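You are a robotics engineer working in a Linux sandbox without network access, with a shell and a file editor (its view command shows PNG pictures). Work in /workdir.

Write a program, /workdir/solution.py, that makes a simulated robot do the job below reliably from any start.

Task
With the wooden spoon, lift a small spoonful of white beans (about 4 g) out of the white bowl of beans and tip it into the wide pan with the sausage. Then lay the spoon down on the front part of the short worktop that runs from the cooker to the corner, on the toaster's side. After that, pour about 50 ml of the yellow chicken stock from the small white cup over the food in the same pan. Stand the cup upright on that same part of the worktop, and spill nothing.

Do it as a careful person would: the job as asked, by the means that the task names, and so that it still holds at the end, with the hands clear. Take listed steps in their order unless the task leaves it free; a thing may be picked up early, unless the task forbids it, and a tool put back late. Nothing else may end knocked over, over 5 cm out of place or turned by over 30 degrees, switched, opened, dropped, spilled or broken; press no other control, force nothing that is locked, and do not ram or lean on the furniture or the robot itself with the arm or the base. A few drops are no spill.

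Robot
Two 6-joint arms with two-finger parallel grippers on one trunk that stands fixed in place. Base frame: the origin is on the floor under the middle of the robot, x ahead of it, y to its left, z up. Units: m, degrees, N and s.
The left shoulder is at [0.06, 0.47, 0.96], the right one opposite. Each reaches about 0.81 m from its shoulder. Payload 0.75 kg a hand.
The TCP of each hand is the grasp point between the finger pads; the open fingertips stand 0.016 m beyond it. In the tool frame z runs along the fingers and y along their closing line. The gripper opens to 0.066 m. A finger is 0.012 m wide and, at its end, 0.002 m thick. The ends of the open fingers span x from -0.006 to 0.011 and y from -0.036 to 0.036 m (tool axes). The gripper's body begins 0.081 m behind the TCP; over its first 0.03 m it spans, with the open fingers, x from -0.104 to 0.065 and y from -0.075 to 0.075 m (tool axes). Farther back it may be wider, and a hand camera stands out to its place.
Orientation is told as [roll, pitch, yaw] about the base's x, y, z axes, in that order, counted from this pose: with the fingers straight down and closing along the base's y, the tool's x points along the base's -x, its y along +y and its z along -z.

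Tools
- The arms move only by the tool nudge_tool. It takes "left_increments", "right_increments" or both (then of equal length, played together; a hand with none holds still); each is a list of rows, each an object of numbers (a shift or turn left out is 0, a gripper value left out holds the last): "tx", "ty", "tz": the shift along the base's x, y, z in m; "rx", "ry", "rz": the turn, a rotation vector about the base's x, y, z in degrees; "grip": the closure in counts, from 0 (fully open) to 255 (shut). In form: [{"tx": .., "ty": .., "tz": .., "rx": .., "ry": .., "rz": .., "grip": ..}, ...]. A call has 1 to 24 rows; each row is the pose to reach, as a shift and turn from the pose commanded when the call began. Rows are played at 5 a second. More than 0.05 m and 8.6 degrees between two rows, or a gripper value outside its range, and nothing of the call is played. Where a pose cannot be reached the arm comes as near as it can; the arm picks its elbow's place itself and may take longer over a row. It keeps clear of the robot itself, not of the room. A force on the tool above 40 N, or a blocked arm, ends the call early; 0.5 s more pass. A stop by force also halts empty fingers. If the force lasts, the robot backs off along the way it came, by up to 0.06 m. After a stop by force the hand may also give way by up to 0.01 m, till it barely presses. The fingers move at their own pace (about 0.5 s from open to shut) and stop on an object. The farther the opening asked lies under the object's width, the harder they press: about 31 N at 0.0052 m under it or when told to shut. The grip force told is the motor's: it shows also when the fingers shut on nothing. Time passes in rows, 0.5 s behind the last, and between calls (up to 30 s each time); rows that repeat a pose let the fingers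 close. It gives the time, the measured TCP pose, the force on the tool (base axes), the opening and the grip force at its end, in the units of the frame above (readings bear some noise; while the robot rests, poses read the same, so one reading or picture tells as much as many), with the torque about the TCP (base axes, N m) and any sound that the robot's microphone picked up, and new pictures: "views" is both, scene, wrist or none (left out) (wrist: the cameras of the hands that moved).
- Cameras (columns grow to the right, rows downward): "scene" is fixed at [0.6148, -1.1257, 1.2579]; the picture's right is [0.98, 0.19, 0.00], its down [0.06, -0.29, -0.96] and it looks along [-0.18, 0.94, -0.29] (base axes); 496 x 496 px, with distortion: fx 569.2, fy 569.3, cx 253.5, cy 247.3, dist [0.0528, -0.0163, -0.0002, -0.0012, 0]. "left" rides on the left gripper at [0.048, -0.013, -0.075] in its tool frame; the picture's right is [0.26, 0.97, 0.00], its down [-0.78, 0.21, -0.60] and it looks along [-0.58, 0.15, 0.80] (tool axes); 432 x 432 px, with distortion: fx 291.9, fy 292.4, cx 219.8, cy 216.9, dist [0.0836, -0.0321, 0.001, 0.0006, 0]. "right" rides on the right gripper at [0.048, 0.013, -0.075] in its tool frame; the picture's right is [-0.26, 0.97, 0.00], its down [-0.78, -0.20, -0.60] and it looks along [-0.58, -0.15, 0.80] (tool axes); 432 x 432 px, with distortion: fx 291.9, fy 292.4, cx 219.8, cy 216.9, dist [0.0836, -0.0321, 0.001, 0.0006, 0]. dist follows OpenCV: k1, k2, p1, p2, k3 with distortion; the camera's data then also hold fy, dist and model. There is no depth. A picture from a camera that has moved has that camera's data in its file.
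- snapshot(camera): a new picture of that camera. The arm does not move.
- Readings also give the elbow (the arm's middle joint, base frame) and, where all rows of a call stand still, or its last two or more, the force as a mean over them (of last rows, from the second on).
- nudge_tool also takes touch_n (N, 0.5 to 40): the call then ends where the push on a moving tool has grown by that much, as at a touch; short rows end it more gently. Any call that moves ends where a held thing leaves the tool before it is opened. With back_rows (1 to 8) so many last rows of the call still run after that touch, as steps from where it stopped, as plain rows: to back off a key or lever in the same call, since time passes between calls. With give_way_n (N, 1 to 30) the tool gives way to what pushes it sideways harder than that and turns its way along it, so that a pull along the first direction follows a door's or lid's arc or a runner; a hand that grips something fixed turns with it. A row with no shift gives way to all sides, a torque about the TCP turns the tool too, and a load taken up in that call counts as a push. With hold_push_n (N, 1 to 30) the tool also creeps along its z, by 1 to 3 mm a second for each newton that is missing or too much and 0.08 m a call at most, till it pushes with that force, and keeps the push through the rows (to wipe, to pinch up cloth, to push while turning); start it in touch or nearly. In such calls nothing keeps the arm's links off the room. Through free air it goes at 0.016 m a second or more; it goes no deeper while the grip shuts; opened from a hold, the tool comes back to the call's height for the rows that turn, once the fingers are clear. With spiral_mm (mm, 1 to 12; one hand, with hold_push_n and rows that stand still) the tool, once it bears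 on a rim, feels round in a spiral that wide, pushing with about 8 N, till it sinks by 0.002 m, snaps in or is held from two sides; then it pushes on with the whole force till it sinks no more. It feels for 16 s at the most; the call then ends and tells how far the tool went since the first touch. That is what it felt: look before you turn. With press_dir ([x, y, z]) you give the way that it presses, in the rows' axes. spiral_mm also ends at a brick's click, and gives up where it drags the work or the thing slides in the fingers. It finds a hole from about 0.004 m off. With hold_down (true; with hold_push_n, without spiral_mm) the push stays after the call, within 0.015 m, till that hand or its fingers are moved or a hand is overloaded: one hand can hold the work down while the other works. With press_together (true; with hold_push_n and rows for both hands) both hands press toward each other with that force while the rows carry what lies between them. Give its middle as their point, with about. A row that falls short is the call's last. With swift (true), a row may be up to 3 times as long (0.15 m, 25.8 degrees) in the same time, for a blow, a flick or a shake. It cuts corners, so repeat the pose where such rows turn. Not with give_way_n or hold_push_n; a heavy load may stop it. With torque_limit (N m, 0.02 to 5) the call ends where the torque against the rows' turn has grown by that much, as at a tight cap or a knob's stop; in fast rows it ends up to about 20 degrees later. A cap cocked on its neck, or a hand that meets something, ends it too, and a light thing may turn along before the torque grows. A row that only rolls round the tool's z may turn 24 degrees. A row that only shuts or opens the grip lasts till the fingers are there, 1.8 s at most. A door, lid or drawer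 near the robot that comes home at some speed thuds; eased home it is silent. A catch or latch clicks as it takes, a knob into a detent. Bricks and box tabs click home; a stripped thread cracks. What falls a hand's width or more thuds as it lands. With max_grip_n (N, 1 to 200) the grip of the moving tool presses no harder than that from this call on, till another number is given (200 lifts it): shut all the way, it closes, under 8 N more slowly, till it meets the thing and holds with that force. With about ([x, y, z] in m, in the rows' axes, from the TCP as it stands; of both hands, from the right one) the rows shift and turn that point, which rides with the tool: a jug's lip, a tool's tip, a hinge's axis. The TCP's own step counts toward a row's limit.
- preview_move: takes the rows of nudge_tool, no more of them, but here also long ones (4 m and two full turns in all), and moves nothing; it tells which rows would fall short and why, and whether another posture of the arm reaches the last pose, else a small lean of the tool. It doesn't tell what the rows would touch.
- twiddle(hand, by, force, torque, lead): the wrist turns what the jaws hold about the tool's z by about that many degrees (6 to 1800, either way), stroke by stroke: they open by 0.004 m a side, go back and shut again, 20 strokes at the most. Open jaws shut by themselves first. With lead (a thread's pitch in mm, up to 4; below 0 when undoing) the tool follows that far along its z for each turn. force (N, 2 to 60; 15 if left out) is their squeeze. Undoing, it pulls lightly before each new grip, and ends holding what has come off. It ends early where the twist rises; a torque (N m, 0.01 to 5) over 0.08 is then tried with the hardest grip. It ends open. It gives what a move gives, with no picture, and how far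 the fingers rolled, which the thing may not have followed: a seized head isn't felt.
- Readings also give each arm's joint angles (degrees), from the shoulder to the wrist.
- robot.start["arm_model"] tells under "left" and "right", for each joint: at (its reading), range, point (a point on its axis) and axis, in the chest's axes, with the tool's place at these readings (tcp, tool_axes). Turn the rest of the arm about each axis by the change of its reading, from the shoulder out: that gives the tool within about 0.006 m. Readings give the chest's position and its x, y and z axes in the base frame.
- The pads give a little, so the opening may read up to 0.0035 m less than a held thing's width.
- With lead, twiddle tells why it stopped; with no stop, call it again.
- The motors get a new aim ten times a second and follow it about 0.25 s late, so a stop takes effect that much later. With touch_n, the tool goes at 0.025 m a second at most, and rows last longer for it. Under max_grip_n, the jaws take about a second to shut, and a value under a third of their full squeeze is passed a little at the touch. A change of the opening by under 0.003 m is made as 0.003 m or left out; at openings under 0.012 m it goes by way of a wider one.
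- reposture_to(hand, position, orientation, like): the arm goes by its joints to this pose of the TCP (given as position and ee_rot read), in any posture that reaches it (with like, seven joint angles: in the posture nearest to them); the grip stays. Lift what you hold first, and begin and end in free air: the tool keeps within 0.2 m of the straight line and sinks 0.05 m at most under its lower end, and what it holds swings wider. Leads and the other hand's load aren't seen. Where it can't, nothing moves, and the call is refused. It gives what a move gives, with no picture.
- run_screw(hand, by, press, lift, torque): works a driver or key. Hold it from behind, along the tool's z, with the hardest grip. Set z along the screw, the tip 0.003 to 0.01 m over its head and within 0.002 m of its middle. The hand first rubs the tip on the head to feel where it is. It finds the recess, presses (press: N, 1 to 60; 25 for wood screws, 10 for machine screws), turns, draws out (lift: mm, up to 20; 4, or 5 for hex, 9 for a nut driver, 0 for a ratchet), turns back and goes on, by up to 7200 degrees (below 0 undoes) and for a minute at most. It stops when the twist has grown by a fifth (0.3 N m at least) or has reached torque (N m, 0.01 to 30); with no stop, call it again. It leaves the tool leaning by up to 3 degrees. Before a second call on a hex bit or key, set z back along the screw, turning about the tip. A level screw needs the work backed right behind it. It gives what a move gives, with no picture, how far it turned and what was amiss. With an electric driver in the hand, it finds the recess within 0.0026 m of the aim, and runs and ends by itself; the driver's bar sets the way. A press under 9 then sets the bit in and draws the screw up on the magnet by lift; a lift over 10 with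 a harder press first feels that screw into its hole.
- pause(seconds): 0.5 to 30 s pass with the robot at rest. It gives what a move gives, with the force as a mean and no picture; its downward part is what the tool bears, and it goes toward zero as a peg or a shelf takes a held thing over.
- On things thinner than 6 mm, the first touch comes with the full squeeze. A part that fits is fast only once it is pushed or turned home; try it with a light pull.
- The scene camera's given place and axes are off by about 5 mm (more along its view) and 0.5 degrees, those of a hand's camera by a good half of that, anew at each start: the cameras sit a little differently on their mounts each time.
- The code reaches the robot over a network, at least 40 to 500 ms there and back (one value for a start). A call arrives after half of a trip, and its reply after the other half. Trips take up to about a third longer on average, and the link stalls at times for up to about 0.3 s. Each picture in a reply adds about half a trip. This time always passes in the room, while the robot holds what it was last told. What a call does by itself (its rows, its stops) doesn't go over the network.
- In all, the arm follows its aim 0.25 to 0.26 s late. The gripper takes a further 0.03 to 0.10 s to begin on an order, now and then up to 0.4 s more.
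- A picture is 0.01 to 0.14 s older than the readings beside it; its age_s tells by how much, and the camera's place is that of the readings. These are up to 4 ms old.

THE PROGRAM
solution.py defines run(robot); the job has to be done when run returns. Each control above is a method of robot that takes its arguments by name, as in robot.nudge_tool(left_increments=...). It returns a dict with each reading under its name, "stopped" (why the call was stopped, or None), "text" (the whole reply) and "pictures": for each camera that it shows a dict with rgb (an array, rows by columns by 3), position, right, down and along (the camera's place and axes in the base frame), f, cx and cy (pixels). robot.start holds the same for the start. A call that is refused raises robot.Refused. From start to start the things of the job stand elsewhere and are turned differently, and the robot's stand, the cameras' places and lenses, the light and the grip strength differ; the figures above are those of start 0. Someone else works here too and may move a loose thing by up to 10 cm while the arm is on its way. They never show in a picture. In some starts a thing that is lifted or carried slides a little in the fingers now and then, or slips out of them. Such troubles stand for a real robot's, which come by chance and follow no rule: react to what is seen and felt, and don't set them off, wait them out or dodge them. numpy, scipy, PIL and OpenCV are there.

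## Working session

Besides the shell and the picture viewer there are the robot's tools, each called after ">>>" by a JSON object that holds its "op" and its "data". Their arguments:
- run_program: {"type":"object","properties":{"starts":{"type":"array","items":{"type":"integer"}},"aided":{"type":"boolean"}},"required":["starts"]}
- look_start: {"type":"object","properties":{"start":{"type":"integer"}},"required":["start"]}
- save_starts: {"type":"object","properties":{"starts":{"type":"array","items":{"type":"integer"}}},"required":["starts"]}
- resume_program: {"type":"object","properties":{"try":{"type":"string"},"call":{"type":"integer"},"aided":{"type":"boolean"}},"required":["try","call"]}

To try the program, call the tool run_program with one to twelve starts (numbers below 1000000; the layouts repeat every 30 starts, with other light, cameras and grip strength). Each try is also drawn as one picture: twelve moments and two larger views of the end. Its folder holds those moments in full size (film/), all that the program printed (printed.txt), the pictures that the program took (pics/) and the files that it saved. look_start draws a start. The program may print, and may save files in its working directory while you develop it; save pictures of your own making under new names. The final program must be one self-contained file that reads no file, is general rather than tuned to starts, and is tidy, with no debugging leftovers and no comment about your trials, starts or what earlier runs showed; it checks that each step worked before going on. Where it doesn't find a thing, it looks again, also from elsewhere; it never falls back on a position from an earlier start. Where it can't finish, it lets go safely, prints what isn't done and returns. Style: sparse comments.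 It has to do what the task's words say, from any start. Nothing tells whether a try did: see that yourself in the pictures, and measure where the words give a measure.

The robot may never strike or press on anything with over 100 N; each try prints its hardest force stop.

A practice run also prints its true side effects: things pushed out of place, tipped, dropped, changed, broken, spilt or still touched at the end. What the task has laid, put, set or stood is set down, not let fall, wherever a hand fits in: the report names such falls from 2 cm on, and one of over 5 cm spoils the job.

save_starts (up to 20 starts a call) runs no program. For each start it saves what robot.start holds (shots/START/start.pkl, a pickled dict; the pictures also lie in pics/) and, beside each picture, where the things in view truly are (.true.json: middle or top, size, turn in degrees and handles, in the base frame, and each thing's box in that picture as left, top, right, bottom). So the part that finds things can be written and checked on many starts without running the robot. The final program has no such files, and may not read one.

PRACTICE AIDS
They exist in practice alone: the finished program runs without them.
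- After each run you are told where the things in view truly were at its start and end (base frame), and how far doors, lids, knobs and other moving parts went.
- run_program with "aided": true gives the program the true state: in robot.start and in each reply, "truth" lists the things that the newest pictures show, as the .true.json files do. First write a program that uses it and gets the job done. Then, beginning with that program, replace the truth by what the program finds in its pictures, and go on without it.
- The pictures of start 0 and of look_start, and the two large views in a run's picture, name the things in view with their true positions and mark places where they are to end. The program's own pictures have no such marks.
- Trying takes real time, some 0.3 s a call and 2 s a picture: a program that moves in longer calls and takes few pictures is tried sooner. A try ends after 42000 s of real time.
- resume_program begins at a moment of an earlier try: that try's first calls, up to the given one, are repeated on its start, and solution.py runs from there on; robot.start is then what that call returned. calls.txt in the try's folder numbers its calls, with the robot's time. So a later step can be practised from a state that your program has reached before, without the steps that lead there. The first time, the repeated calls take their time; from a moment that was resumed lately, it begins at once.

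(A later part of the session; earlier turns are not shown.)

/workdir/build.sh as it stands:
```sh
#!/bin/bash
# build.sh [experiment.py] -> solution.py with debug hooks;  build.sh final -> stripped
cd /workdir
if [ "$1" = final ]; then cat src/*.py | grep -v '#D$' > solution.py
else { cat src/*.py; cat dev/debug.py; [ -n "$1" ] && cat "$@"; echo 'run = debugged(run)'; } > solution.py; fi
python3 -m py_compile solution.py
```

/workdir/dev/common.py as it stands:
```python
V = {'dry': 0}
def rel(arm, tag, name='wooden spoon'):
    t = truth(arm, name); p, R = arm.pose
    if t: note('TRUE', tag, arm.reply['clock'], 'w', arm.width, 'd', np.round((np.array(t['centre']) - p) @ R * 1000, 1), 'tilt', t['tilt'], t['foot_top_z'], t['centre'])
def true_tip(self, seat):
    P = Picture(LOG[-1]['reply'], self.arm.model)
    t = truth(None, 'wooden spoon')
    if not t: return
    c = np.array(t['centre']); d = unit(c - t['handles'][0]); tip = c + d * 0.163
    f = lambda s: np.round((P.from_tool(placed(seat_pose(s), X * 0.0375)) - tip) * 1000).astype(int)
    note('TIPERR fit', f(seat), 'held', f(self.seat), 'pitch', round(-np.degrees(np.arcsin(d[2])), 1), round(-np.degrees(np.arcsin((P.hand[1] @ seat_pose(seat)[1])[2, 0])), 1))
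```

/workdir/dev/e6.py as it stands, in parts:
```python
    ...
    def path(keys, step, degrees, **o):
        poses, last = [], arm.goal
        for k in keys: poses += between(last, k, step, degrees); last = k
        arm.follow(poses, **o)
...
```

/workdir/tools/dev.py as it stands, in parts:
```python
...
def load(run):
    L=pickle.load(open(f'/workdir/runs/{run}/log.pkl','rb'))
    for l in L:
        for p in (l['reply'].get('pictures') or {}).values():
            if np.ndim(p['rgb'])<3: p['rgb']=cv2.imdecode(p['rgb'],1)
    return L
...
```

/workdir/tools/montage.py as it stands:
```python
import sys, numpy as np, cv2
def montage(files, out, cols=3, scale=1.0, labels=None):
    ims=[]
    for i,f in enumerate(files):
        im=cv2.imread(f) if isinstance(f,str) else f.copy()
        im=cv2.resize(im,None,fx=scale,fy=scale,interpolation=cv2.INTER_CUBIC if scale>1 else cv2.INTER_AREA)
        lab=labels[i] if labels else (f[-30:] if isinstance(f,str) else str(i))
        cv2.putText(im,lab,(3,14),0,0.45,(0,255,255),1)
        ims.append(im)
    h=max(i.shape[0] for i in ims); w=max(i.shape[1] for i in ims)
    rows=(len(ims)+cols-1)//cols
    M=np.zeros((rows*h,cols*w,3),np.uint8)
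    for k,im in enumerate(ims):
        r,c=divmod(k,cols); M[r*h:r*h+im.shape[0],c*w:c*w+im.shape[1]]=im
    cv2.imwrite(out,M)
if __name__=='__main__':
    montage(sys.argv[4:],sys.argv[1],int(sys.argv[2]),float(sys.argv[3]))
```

View /workdir/view/a.png

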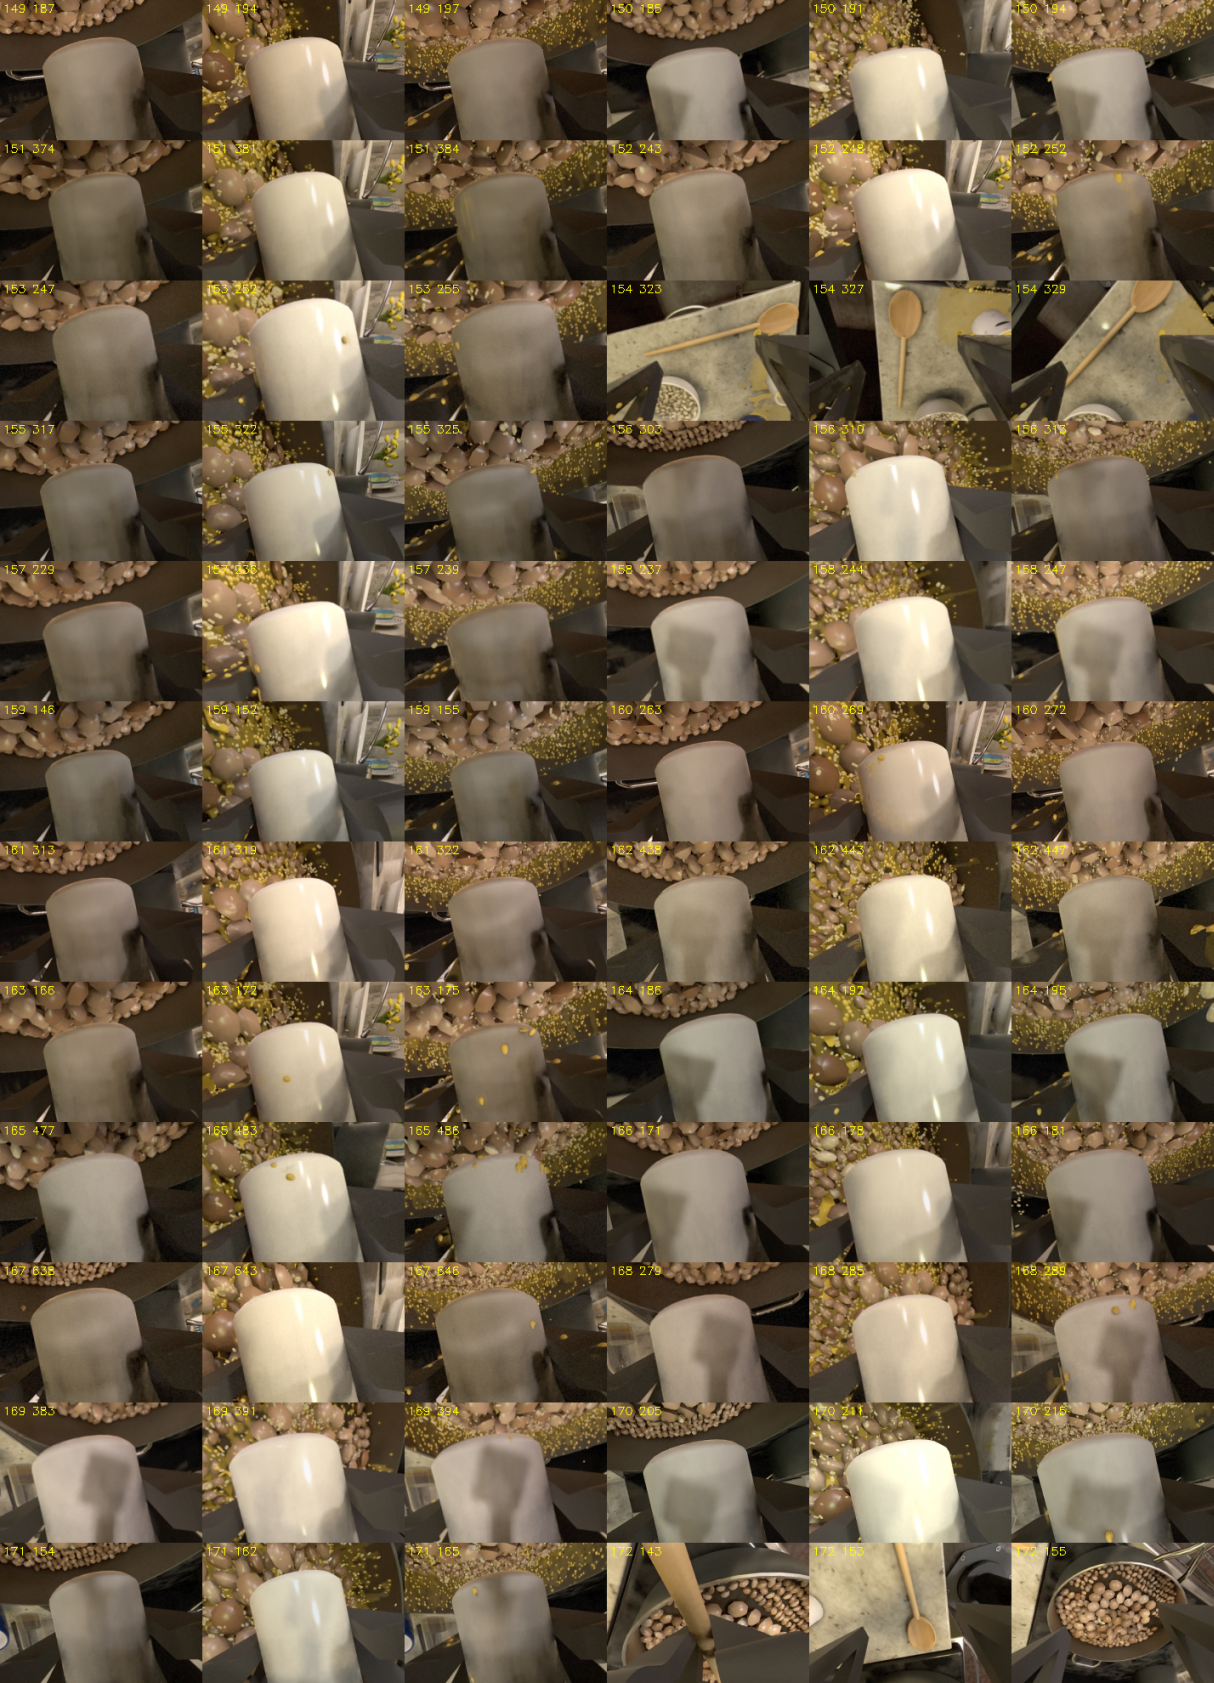

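```bash
cd /workdir && ls runs/038_start183/film; python3 - <<'EOF'
import cv2,numpy as np,glob
r='/workdir/runs/038_start183/'
fs=[r+'pics/'+n for n in('248_right.png','250_right.png','253_left.png','301_right.png')]+sorted(glob.glob(r+'film/*'))[-2:]
ims=[cv2.resize((255*(cv2.imread(f)/255.)**0.7).astype(np.uint8),(500,500),interpolation=cv2.INTER_CUBIC) for f in fs]
cv2.imwrite('/workdir/view/a.png',np.vstack([np.hstack(ims[:3]),np.hstack(ims[3:])]))
EOF
```

```text
00_0s.png
01_22s.png
02_46s.png
03_73s.png
04_103s.png
05_138s.png
06_163s.png
07_204s.png
08_257s.png
09_329s.png
10_412s.png
11_485s.png
```

View /workdir/view/a.png

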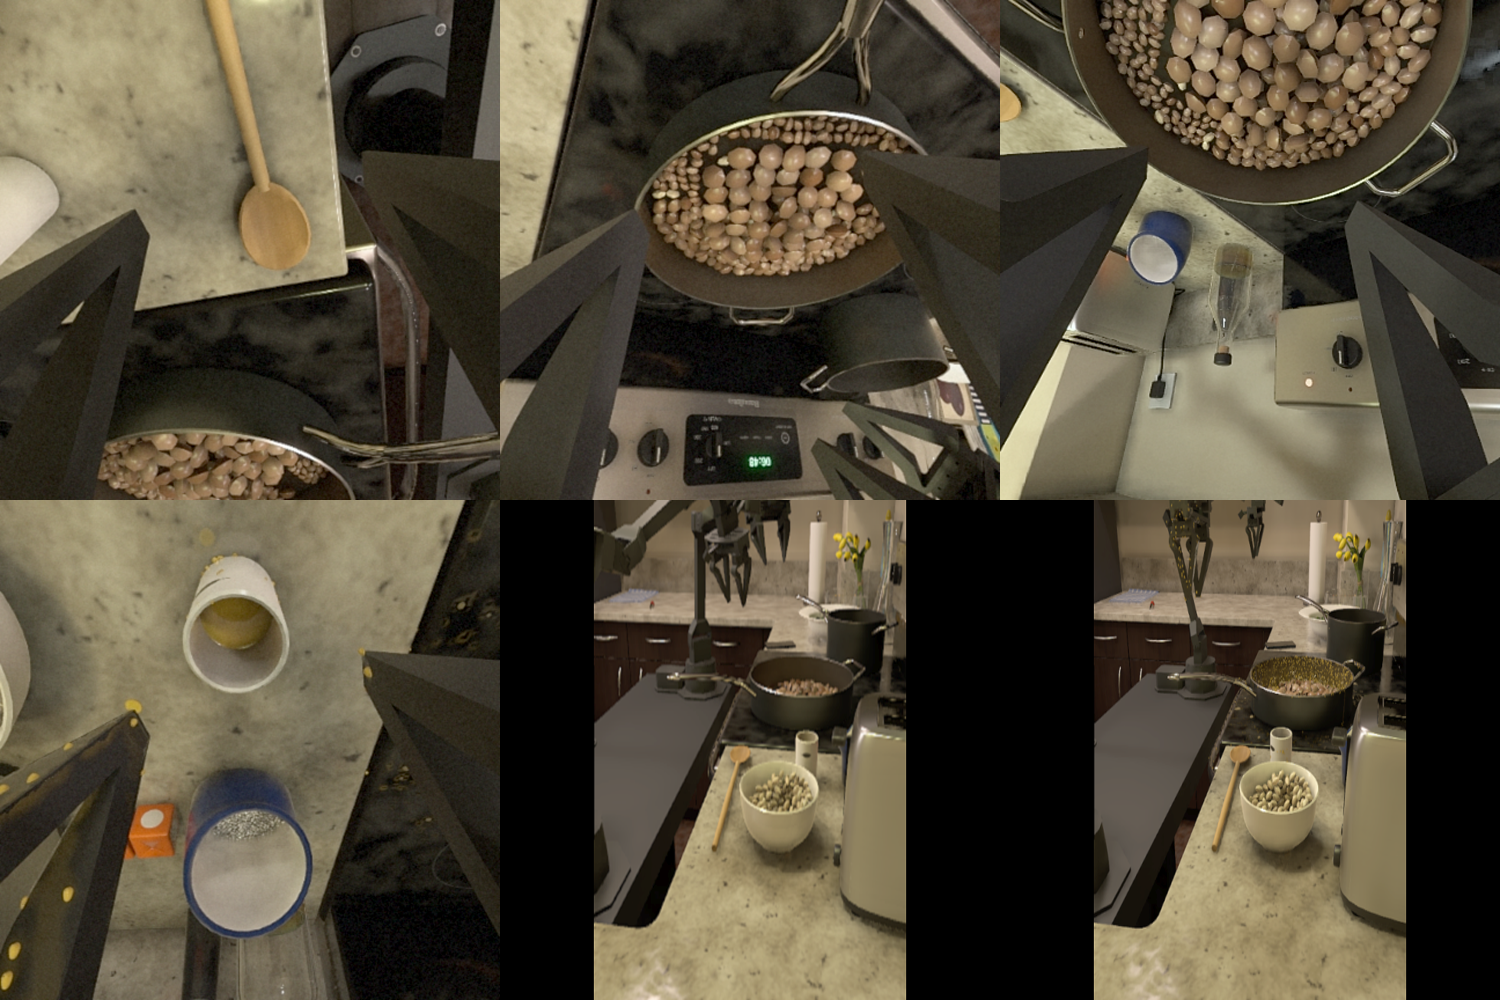

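```bash
cd /workdir && python3 - <<'EOF'
import glob,json,os,numpy as np
r='/workdir/runs/038_start178/'
num=lambda f:int(os.path.basename(f).split('_')[0])
fs=sorted(glob.glob(r+'pics/*.json'),key=num)
print(json.load(open(fs[5])).keys())
print(' | '.join(f"{os.path.basename(f)[:5]} "+','.join(f'{v*100:.0f}' for v in json.load(open(f))['position']) for f in fs if 'true' not in f))
print([l for l in open(r+'calls.txt') if 'nudge_tool\n' not in l and 'snapshot' not in l])
EOF
```

```text
dict_keys(['position', 'right', 'down', 'along', 'f', 'cx', 'cy', 'fy', 'dist', 'model', 'age_s'])
000_l 25,46,127 | 000_s -13,-105,138 | 000_r 25,-31,127 | 002_r 29,-35,122 | 004_r 30,-23,117 | 006_r 35,-14,116 | 009_r 36,-30,120 | 011_r 22,-43,114 | 014_r 31,-60,117 | 017_r 29,-22,122 | 020_r 26,-12,121 | 022_l 28,23,126 | 025_r 42,-44,114 | 027_r 42,-44,114 | 029_r 45,-50,115 | 032_r 37,-32,115 | 034_r 37,-31,115 | 037_r 36,-29,111 | 041_r 36,-29,106 | 043_r 36,-30,103 | 049_r 36,-29,113 | 057_r 47,-48,117 | 060_r 46,-49,110 | 073_r 46,-51,108 | 077_r 42,-57,115 | 083_r 40,-60,106 | 088_r 40,-59,108 | 094_l 43,19,124 | 098_r 46,-52,115 | 104_r 40,-59,108 | 109_l 43,19,124 | 113_r 45,-53,114 | 120_r 41,-58,115 | 126_r 40,-60,105 | 131_r 40,-60,107 | 136_l 43,19,124 | 140_r 44,-55,113 | 146_r 46,-51,106 | 158_r 45,-50,108 | 161_r 42,-57,116 | 167_r 40,-59,106 | 171_r 40,-60,108 | 175_l 43,19,124 | 179_r 45,-53,115 | 184_r 40,-60,108 | 188_l 43,19,124 | 191_r 45,-53,115 | 198_r 42,-57,116 | 204_r 40,-60,106 | 208_r 40,-60,107 | 212_l 43,19,124 | 215_r 45,-54,114 | 222_r 41,-57,115 | 227_r 40,-60,106 | 232_r 40,-60,107 | 235_l 43,19,124 | 239_r 45,-54,114 | 245_r 41,-57,115 | 251_r 40,-60,105 | 255_r 40,-60,107 | 258_l 43,19,124 | 262_r 44,-55,114 | 264_r 42,-59,119 | 269_r 46,-51,105 | 277_r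 46,-51,108 | 280_r 42,-57,115 | 285_r 40,-59,106 | 288_r 44,-57,112 | 290_r 41,-62,116 | 296_r 46,-52,105 | 307_r 46,-51,108 | 310_r 42,-57,116 | 316_r 40,-60,106 | 319_r 43,-58,110 | 323_r 39,-61,105 | 326_r 36,-58,98 | 333_r 35,-53,114 | 335_r 35,-51,114 | 337_r 35,-54,110 | 339_r 35,-54,107 | 341_r 35,-54,102 | 347_r 43,-43,114 | 349_r 43,-43,114 | 351_r 44,-50,114 | 353_r 34,-51,114 | 355_r 34,-51,114 | 358_r 35,-54,110 | 361_r 35,-54,107 | 363_r 35,-54,102 | 370_r 42,-44,114 | 372_r 42,-44,114 | 374_r 44,-50,115 | 376_r 35,-51,114 | 378_r 35,-51,114 | 380_r 35,-54,111 | 382_r 35,-54,107 | 384_r 35,-54,102 | 391_r 35,-54,113 | 393_r 47,-47,117 | 395_r 46,-49,111 | 407_r 46,-51,108 | 410_r 42,-57,114 | 413_r 40,-60,106 | 417_r 40,-59,108 | 421_l 43,19,124 | 424_l 28,23,124 | 430_l 43,19,126 | 431_r 30,-8,108 | 434_r 35,-37,100 | 443_r 34,-32,114 | 445_r 27,-12,121 | 447_l 28,23,125 | 449_r 44,-29,114 | 451_r 44,-30,114 | 453_r 45,-28,113 | 457_r 39,-25,103 | 461_r 46,-26,93 | 463_r 46,-26,94 | 465_r 46,-26,95 | 467_r 46,-26,97 | 469_r 46,-26,99 | 471_r 46,-26,101 | 474_r 46,-26,103 | 476_l 28,23,125 | 477_r 32,5,107 | 479_l 28,23,125 | 480_r 32,6,104 | 483_r 31,8,100 | 486_r 33,7,106 | 489_r 32,7,104 | 491_r 45,-20,103 | 493_r 45,-21,95 | 499_r 40,-27,114
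[]
```

View /workdir/runs/038_start178/film.png

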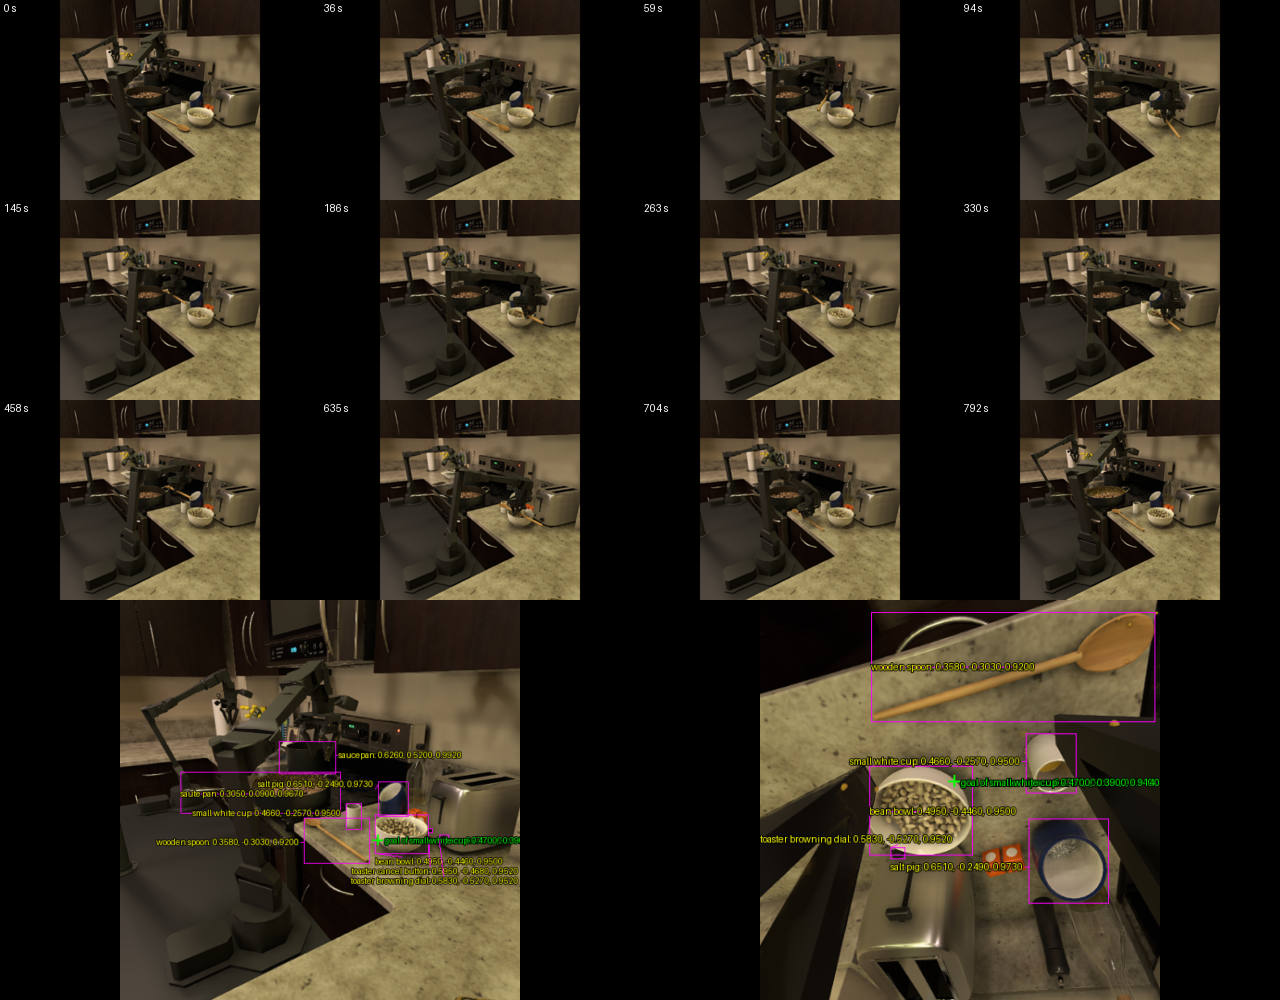

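```bash
cd /workdir && cat > tools/callpics.py <<'EOF'
import glob,json,os,sys
r=f'/workdir/runs/{sys.argv[1]}/'; a,b=int(sys.argv[2]),int(sys.argv[3])
num=lambda f:int(os.path.basename(f).split('_')[0])
fs=[f for f in sorted(glob.glob(r+'pics/*.png'),key=num) if num(f)]; k=0; t0=0; last=0; out=[]
for l in open(r+'calls.txt'):
    n,t,_,what=l.split()[:4]; t=float(t)
    if what=='snapshot': last=num(fs[k]); s=f'\n#{n} pic{last}'+os.path.basename(fs[k])[3:5]; k+=1
    else: s=f'{t-t0:.1f}'
    t0=t
    if a<=last<=b: out.append(s)
print(*out)
EOF
python3 tools/callpics.py 038_start178 319 393; python3 tools/callpics.py 038_start178 43 49; python3 - <<'EOF'
import cv2,numpy as np
r='/workdir/runs/038_start178/pics/'
ims=[cv2.resize(cv2.imread(r+f'{n:03d}_right.png'),(300,300),interpolation=cv2.INTER_AREA) for n in (316,319,323,326,341,363,384,391)]
cv2.imwrite('/workdir/view/a.png',np.vstack([np.hstack(ims[:4]),np.hstack(ims[4:])]))
EOF
```

```text
#274 pic319_r 2.4 4.6 3.2 
#278 pic323_r 2.8 1.4 
#281 pic326_r 1.2 1.0 3.0 2.0 2.0 
#287 pic333_r 0.9 
#289 pic335_r 1.2 
#291 pic337_r 1.1 
#293 pic339_r 1.1 
#295 pic341_r 1.0 1.2 0.9 1.8 3.2 
#301 pic347_r 0.9 
#303 pic349_r 2.2 
#305 pic351_r 1.7 
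#307 pic353_r 0.9 
#309 pic355_r 1.1 0.8 
#312 pic358_r 1.1 0.8 
#315 pic361_r 1.0 
#317 pic363_r 1.1 1.0 0.9 1.8 3.3 
#323 pic370_r 0.9 
#325 pic372_r 2.3 
#327 pic374_r 1.7 
#329 pic376_r 0.9 
#331 pic378_r 1.2 
#333 pic380_r 1.1 
#335 pic382_r 1.1 
#337 pic384_r 1.1 0.8 0.8 1.2 1.4 2.4 
#344 pic391_r 3.2 
#346 pic393_r 2.4

#36 pic43_r 1.0 1.2 1.4 2.4 
#41 pic49_r 5.7 5.4 5.3 3.6
```

View /workdir/view/a.png

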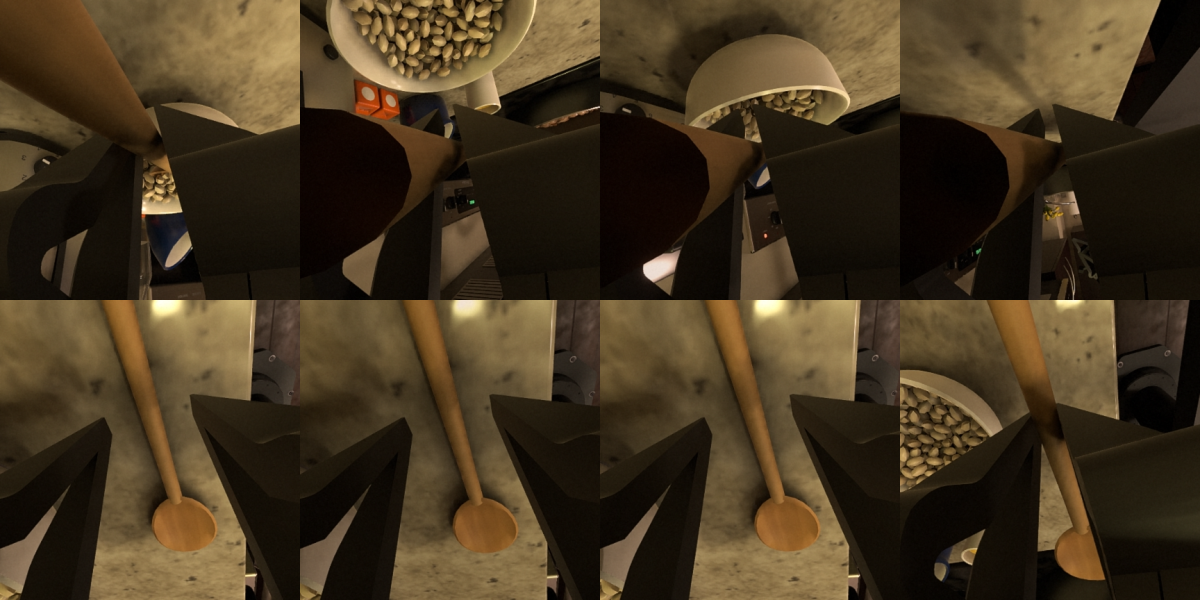

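```bash
cd /workdir && python3 - <<'EOF'
import cv2,numpy as np,glob,os
r='/workdir/runs/038_start184/'
fs=sorted(glob.glob(r+'film/*')); I=[cv2.imread(f) for f in fs]; print(I[0].shape,[os.path.basename(f) for f in fs])
h,w=I[0].shape[:2]; x0=(w-h)//2
I=[cv2.GaussianBlur(i[:,x0:x0+h],(0,0),0.8) for i in I]
d=lambda a,b:np.clip(128+4*(a.astype(float)-b*a.mean()/b.mean()),0,255).astype(np.uint8)
ims=[(255*(I[-1]/255.)**0.7).astype(np.uint8),d(I[-2],I[0]),d(I[-1],I[0])]
cv2.imwrite('/workdir/view/a.png',np.hstack([cv2.resize(i,(500,500)) for i in ims]))
EOF
```

```text
(400, 640, 3) ['00_0s.png', '01_23s.png', '02_40s.png', '03_63s.png', '04_92s.png', '05_121s.png', '06_149s.png', '07_187s.png', '08_238s.png', '09_296s.png', '10_350s.png', '11_423s.png']
```

View /workdir/view/a.png

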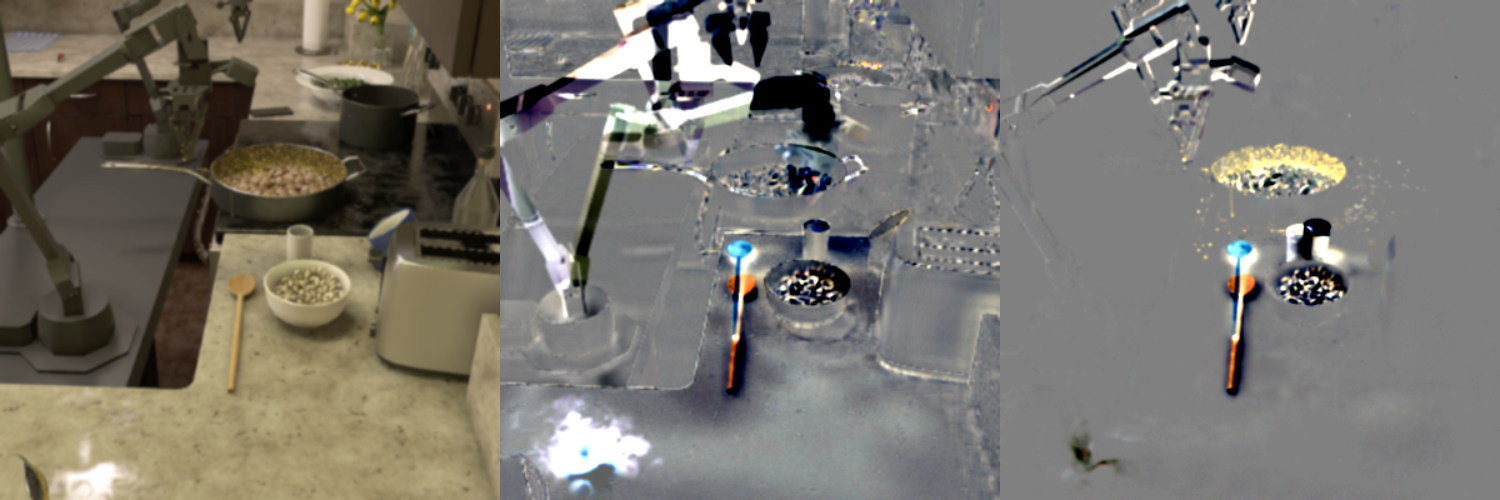

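```bash
cd /workdir && cat > tools/enddiff.py <<'EOF'
import sys,cv2,numpy as np,glob,os
sys.path.insert(0,'/workdir/tools')
from montage import montage
ims=[];lab=[]
for run in [r for a in sys.argv[1:] for r in sorted(glob.glob(f'/workdir/runs/{a}*'))]:
    fs=sorted(glob.glob(run+'/film/*')); a,b=[cv2.imread(f)[:,120:520].astype(float) for f in (fs[0],fs[-1])]
    k=np.median((b.sum(2)+3)/(a.sum(2)+3)); d=b-a*k
    yel=cv2.GaussianBlur(np.clip(d[...,2]-d[...,0],-20,20)*(a.mean(2)<50),(0,0),15); _,_,_,(x,y)=cv2.minMaxLoc(yel)
    im=np.clip(60+5*d,0,255).astype(np.uint8); im=cv2.copyMakeBorder(im,120,120,120,120,cv2.BORDER_CONSTANT)
    ims.append(im[y+120-80:y+120+100,x:x+240]); lab.append(os.path.basename(run)[9:])
montage(ims,'/workdir/view/a.png',4,1.5,lab)
EOF
python3 tools/enddiff.py 038
```

```text
(no output)
```

View /workdir/view/a.png

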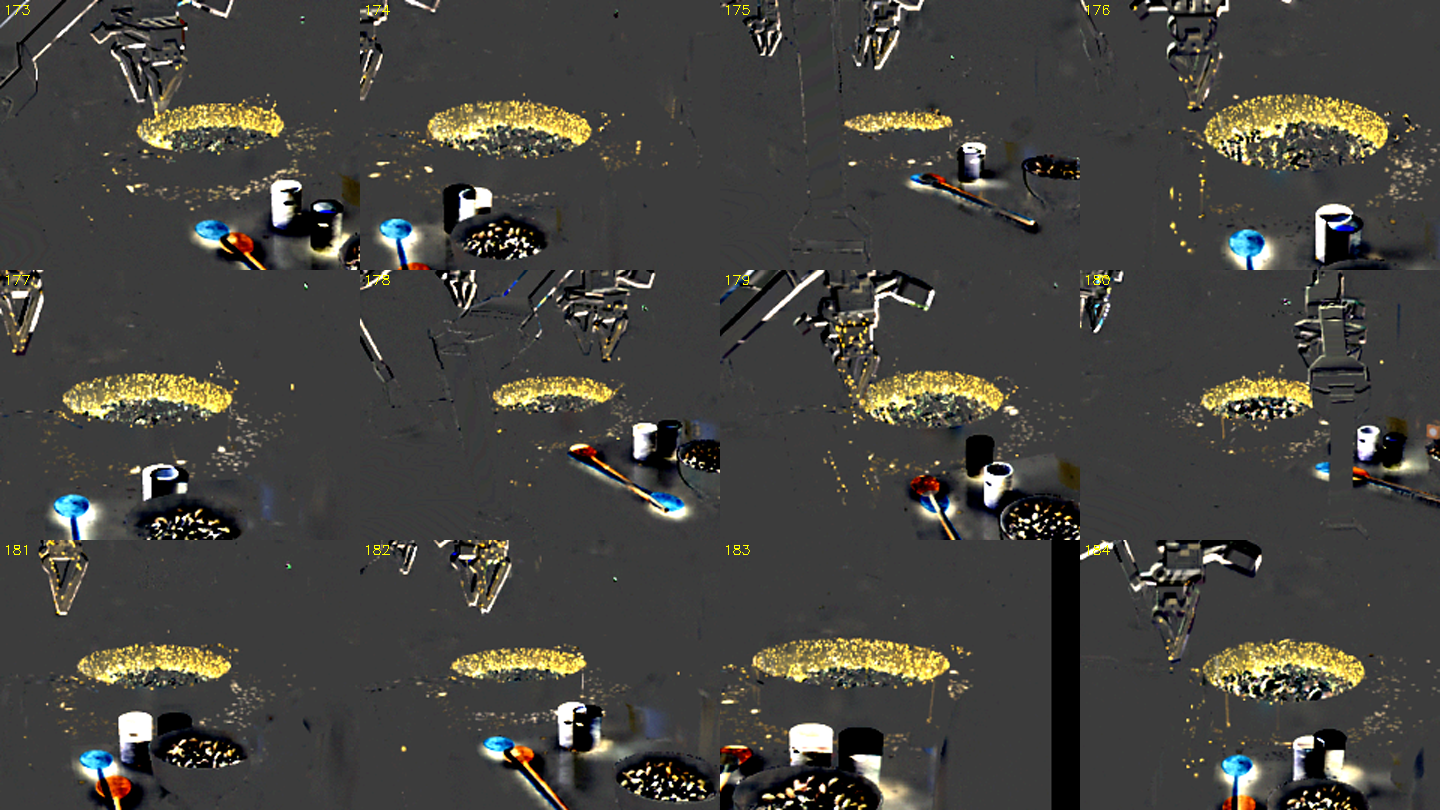

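```bash
cd /workdir && for r in runs/029* runs/034* runs/038*; do echo $r $(stat -c %y $r/film.png | cut -c12-19) $(wc -l < $r/calls.txt) $(tail -1 $r/calls.txt | cut -d' ' -f2); done; cat dev/stockonly.py; ./build.sh dev/common.py; OMP_NUM_THREADS=1 python3 tools/dry.py 'range(30)' '[0]' 'PLAN'; ./build.sh final; cat > tools/pan2.py <<'EOF'
import sys,glob,cv2,json,numpy as np,os
sys.path.insert(0,'/workdir/tools')
from montage import montage
ims=[];lab=[]
num=lambda f:int(os.path.basename(f).split('_')[0])
for run in [r for a in sys.argv[1:] for r in sorted(glob.glob(f'/workdir/runs/{a}*'))]:
    fs=sorted(glob.glob(run+'/pics/*.png'),key=num)
    i=[i for i,f in enumerate(fs[:-1]) if f.endswith('right.png') and fs[i+1].endswith('left.png') and json.load(open(f[:-3]+'json'))['position'][2]>1.18][-1]
    a,b=[(255*(cv2.imread(f)/255.)**0.8).astype(np.uint8) for f in fs[i:i+2]]
    ims+=[a[:290,30:400],b[:290,:370]]; lab+=[os.path.basename(run)[9:]]*2
montage(ims,'/workdir/view/a.png',4,0.95,lab)
EOF
python3 tools/pan2.py 038
```

```text
runs/029_start0 00:00:00 535 977.0
runs/029_start10 00:00:00 198 358.5
runs/029_start36 00:00:00 322 675.3
runs/029_start45 00:00:00 297 601.4
runs/029_start46 00:00:00 235 424.4
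runs/029_start49 00:00:00 145 225.8
runs/029_start67 00:00:00 150 237.3
runs/029_start84 00:00:00 287 516.2
runs/029_start85 00:00:00 331 582.1
runs/029_start9 00:00:00 291 580.6
runs/034_start0 00:00:00 233 372.6
runs/034_start132 00:00:00 234 320.9
runs/034_start141 00:00:00 220 404.6
runs/034_start147 00:00:00 214 292.9
runs/034_start3 00:00:00 300 472.5
runs/034_start9 00:00:00 223 341.6
runs/038_start173 00:00:00 331 597.3
runs/038_start174 00:00:00 173 332.0
runs/038_start175 00:00:00 207 395.4
runs/038_start176 00:00:00 203 427.3
runs/038_start177 00:00:00 143 245.2
runs/038_start178 00:00:00 449 792.2
runs/038_start179 00:00:00 249 405.7
runs/038_start180 00:00:00 349 704.7
runs/038_start181 00:00:00 247 508.1
runs/038_start182 00:00:00 242 471.8
runs/038_start183 00:00:00 262 485.0
runs/038_start184 00:00:00 218 422.8
def run(robot):
    cook = Cook(robot); cook.arm.swing(SURVEY[0]); cook.arm.reply = {**cook.arm.reply, 'pictures': robot.snapshot(camera='right')['pictures']}
    cook.arm.home = np.array([0.2848, -0.3072, 1.193]), DOWN; cook.helper.home = np.array([0.3, 0.47, 1.19]), DOWN
    cook.survey(); broth = Stock(cook)
    persist(cook.arm, broth.serve); persist(cook.arm, broth.put_away); print(broth.poured)
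    cook.arm.rise(); cook.arm.go_home(); cook.helper.go_home()
0,24,25 ok   PLAN final 70.095 off 0.097 heading -20.0 [1.047, 1.037, 1.022]
1,2,3,12,27 ok   PLAN final 70.095 off 0.087 heading -40.0 [1.027, 1.018, 1.004]
4,6,21 ok   PLAN final 70.095 off 0.0 heading -50.0 [1.019, 1.009, 0.993]
5,9,13,18 ok   PLAN final 70.095 off 0.074 heading -30.0 [1.024, 1.013, 1.01]
7 ok   PLAN final 70.095 off 0.025 heading -10.0 [1.017, 1.007, 0.998]
8 ok   PLAN final 70.095 off 0.004 heading -20.0 [1.019, 1.009, 0.99]
10 ok   PLAN final 70.095 off 0.014 heading -10.0 [1.017, 1.007, 0.998]
11 ok   PLAN final 70.095 off 0.005 heading -10.0 [1.017, 1.007, 0.998]
14 ok   PLAN final 70.095 off 0.0 heading -10.0 [1.017, 1.007, 0.998]
15 ok   PLAN final 70.095 off 0.077 heading -20.0 [1.029, 1.021, 1.022]
16 ok   PLAN final 70.095 off 0.101 heading -20.0 [1.053, 1.037, 1.021]
17 ok   PLAN final 70.095 off 0.010 heading -20.0 [1.019, 1.009, 0.99]
19 ok   PLAN final 70.095 off 0.087 heading -30.0 [1.03, 1.021, 1.01]
20,22,28 ok   PLAN final 70.095 off 0.0 heading -20.0 [1.019, 1.009, 0.99]
23 ok   PLAN final 70.095 off 0.092 heading -20.0 [1.035, 1.028, 1.022]
26 ok   PLAN final 70.095 off 0.0 heading -40.0 [1.019, 1.009, 0.993]
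29 ok   PLAN final 70.095 off 0.010 heading -10.0 [1.017, 1.007, 0.998]
30 runs 0 bad; rows 1042.0 calls 173.0
```

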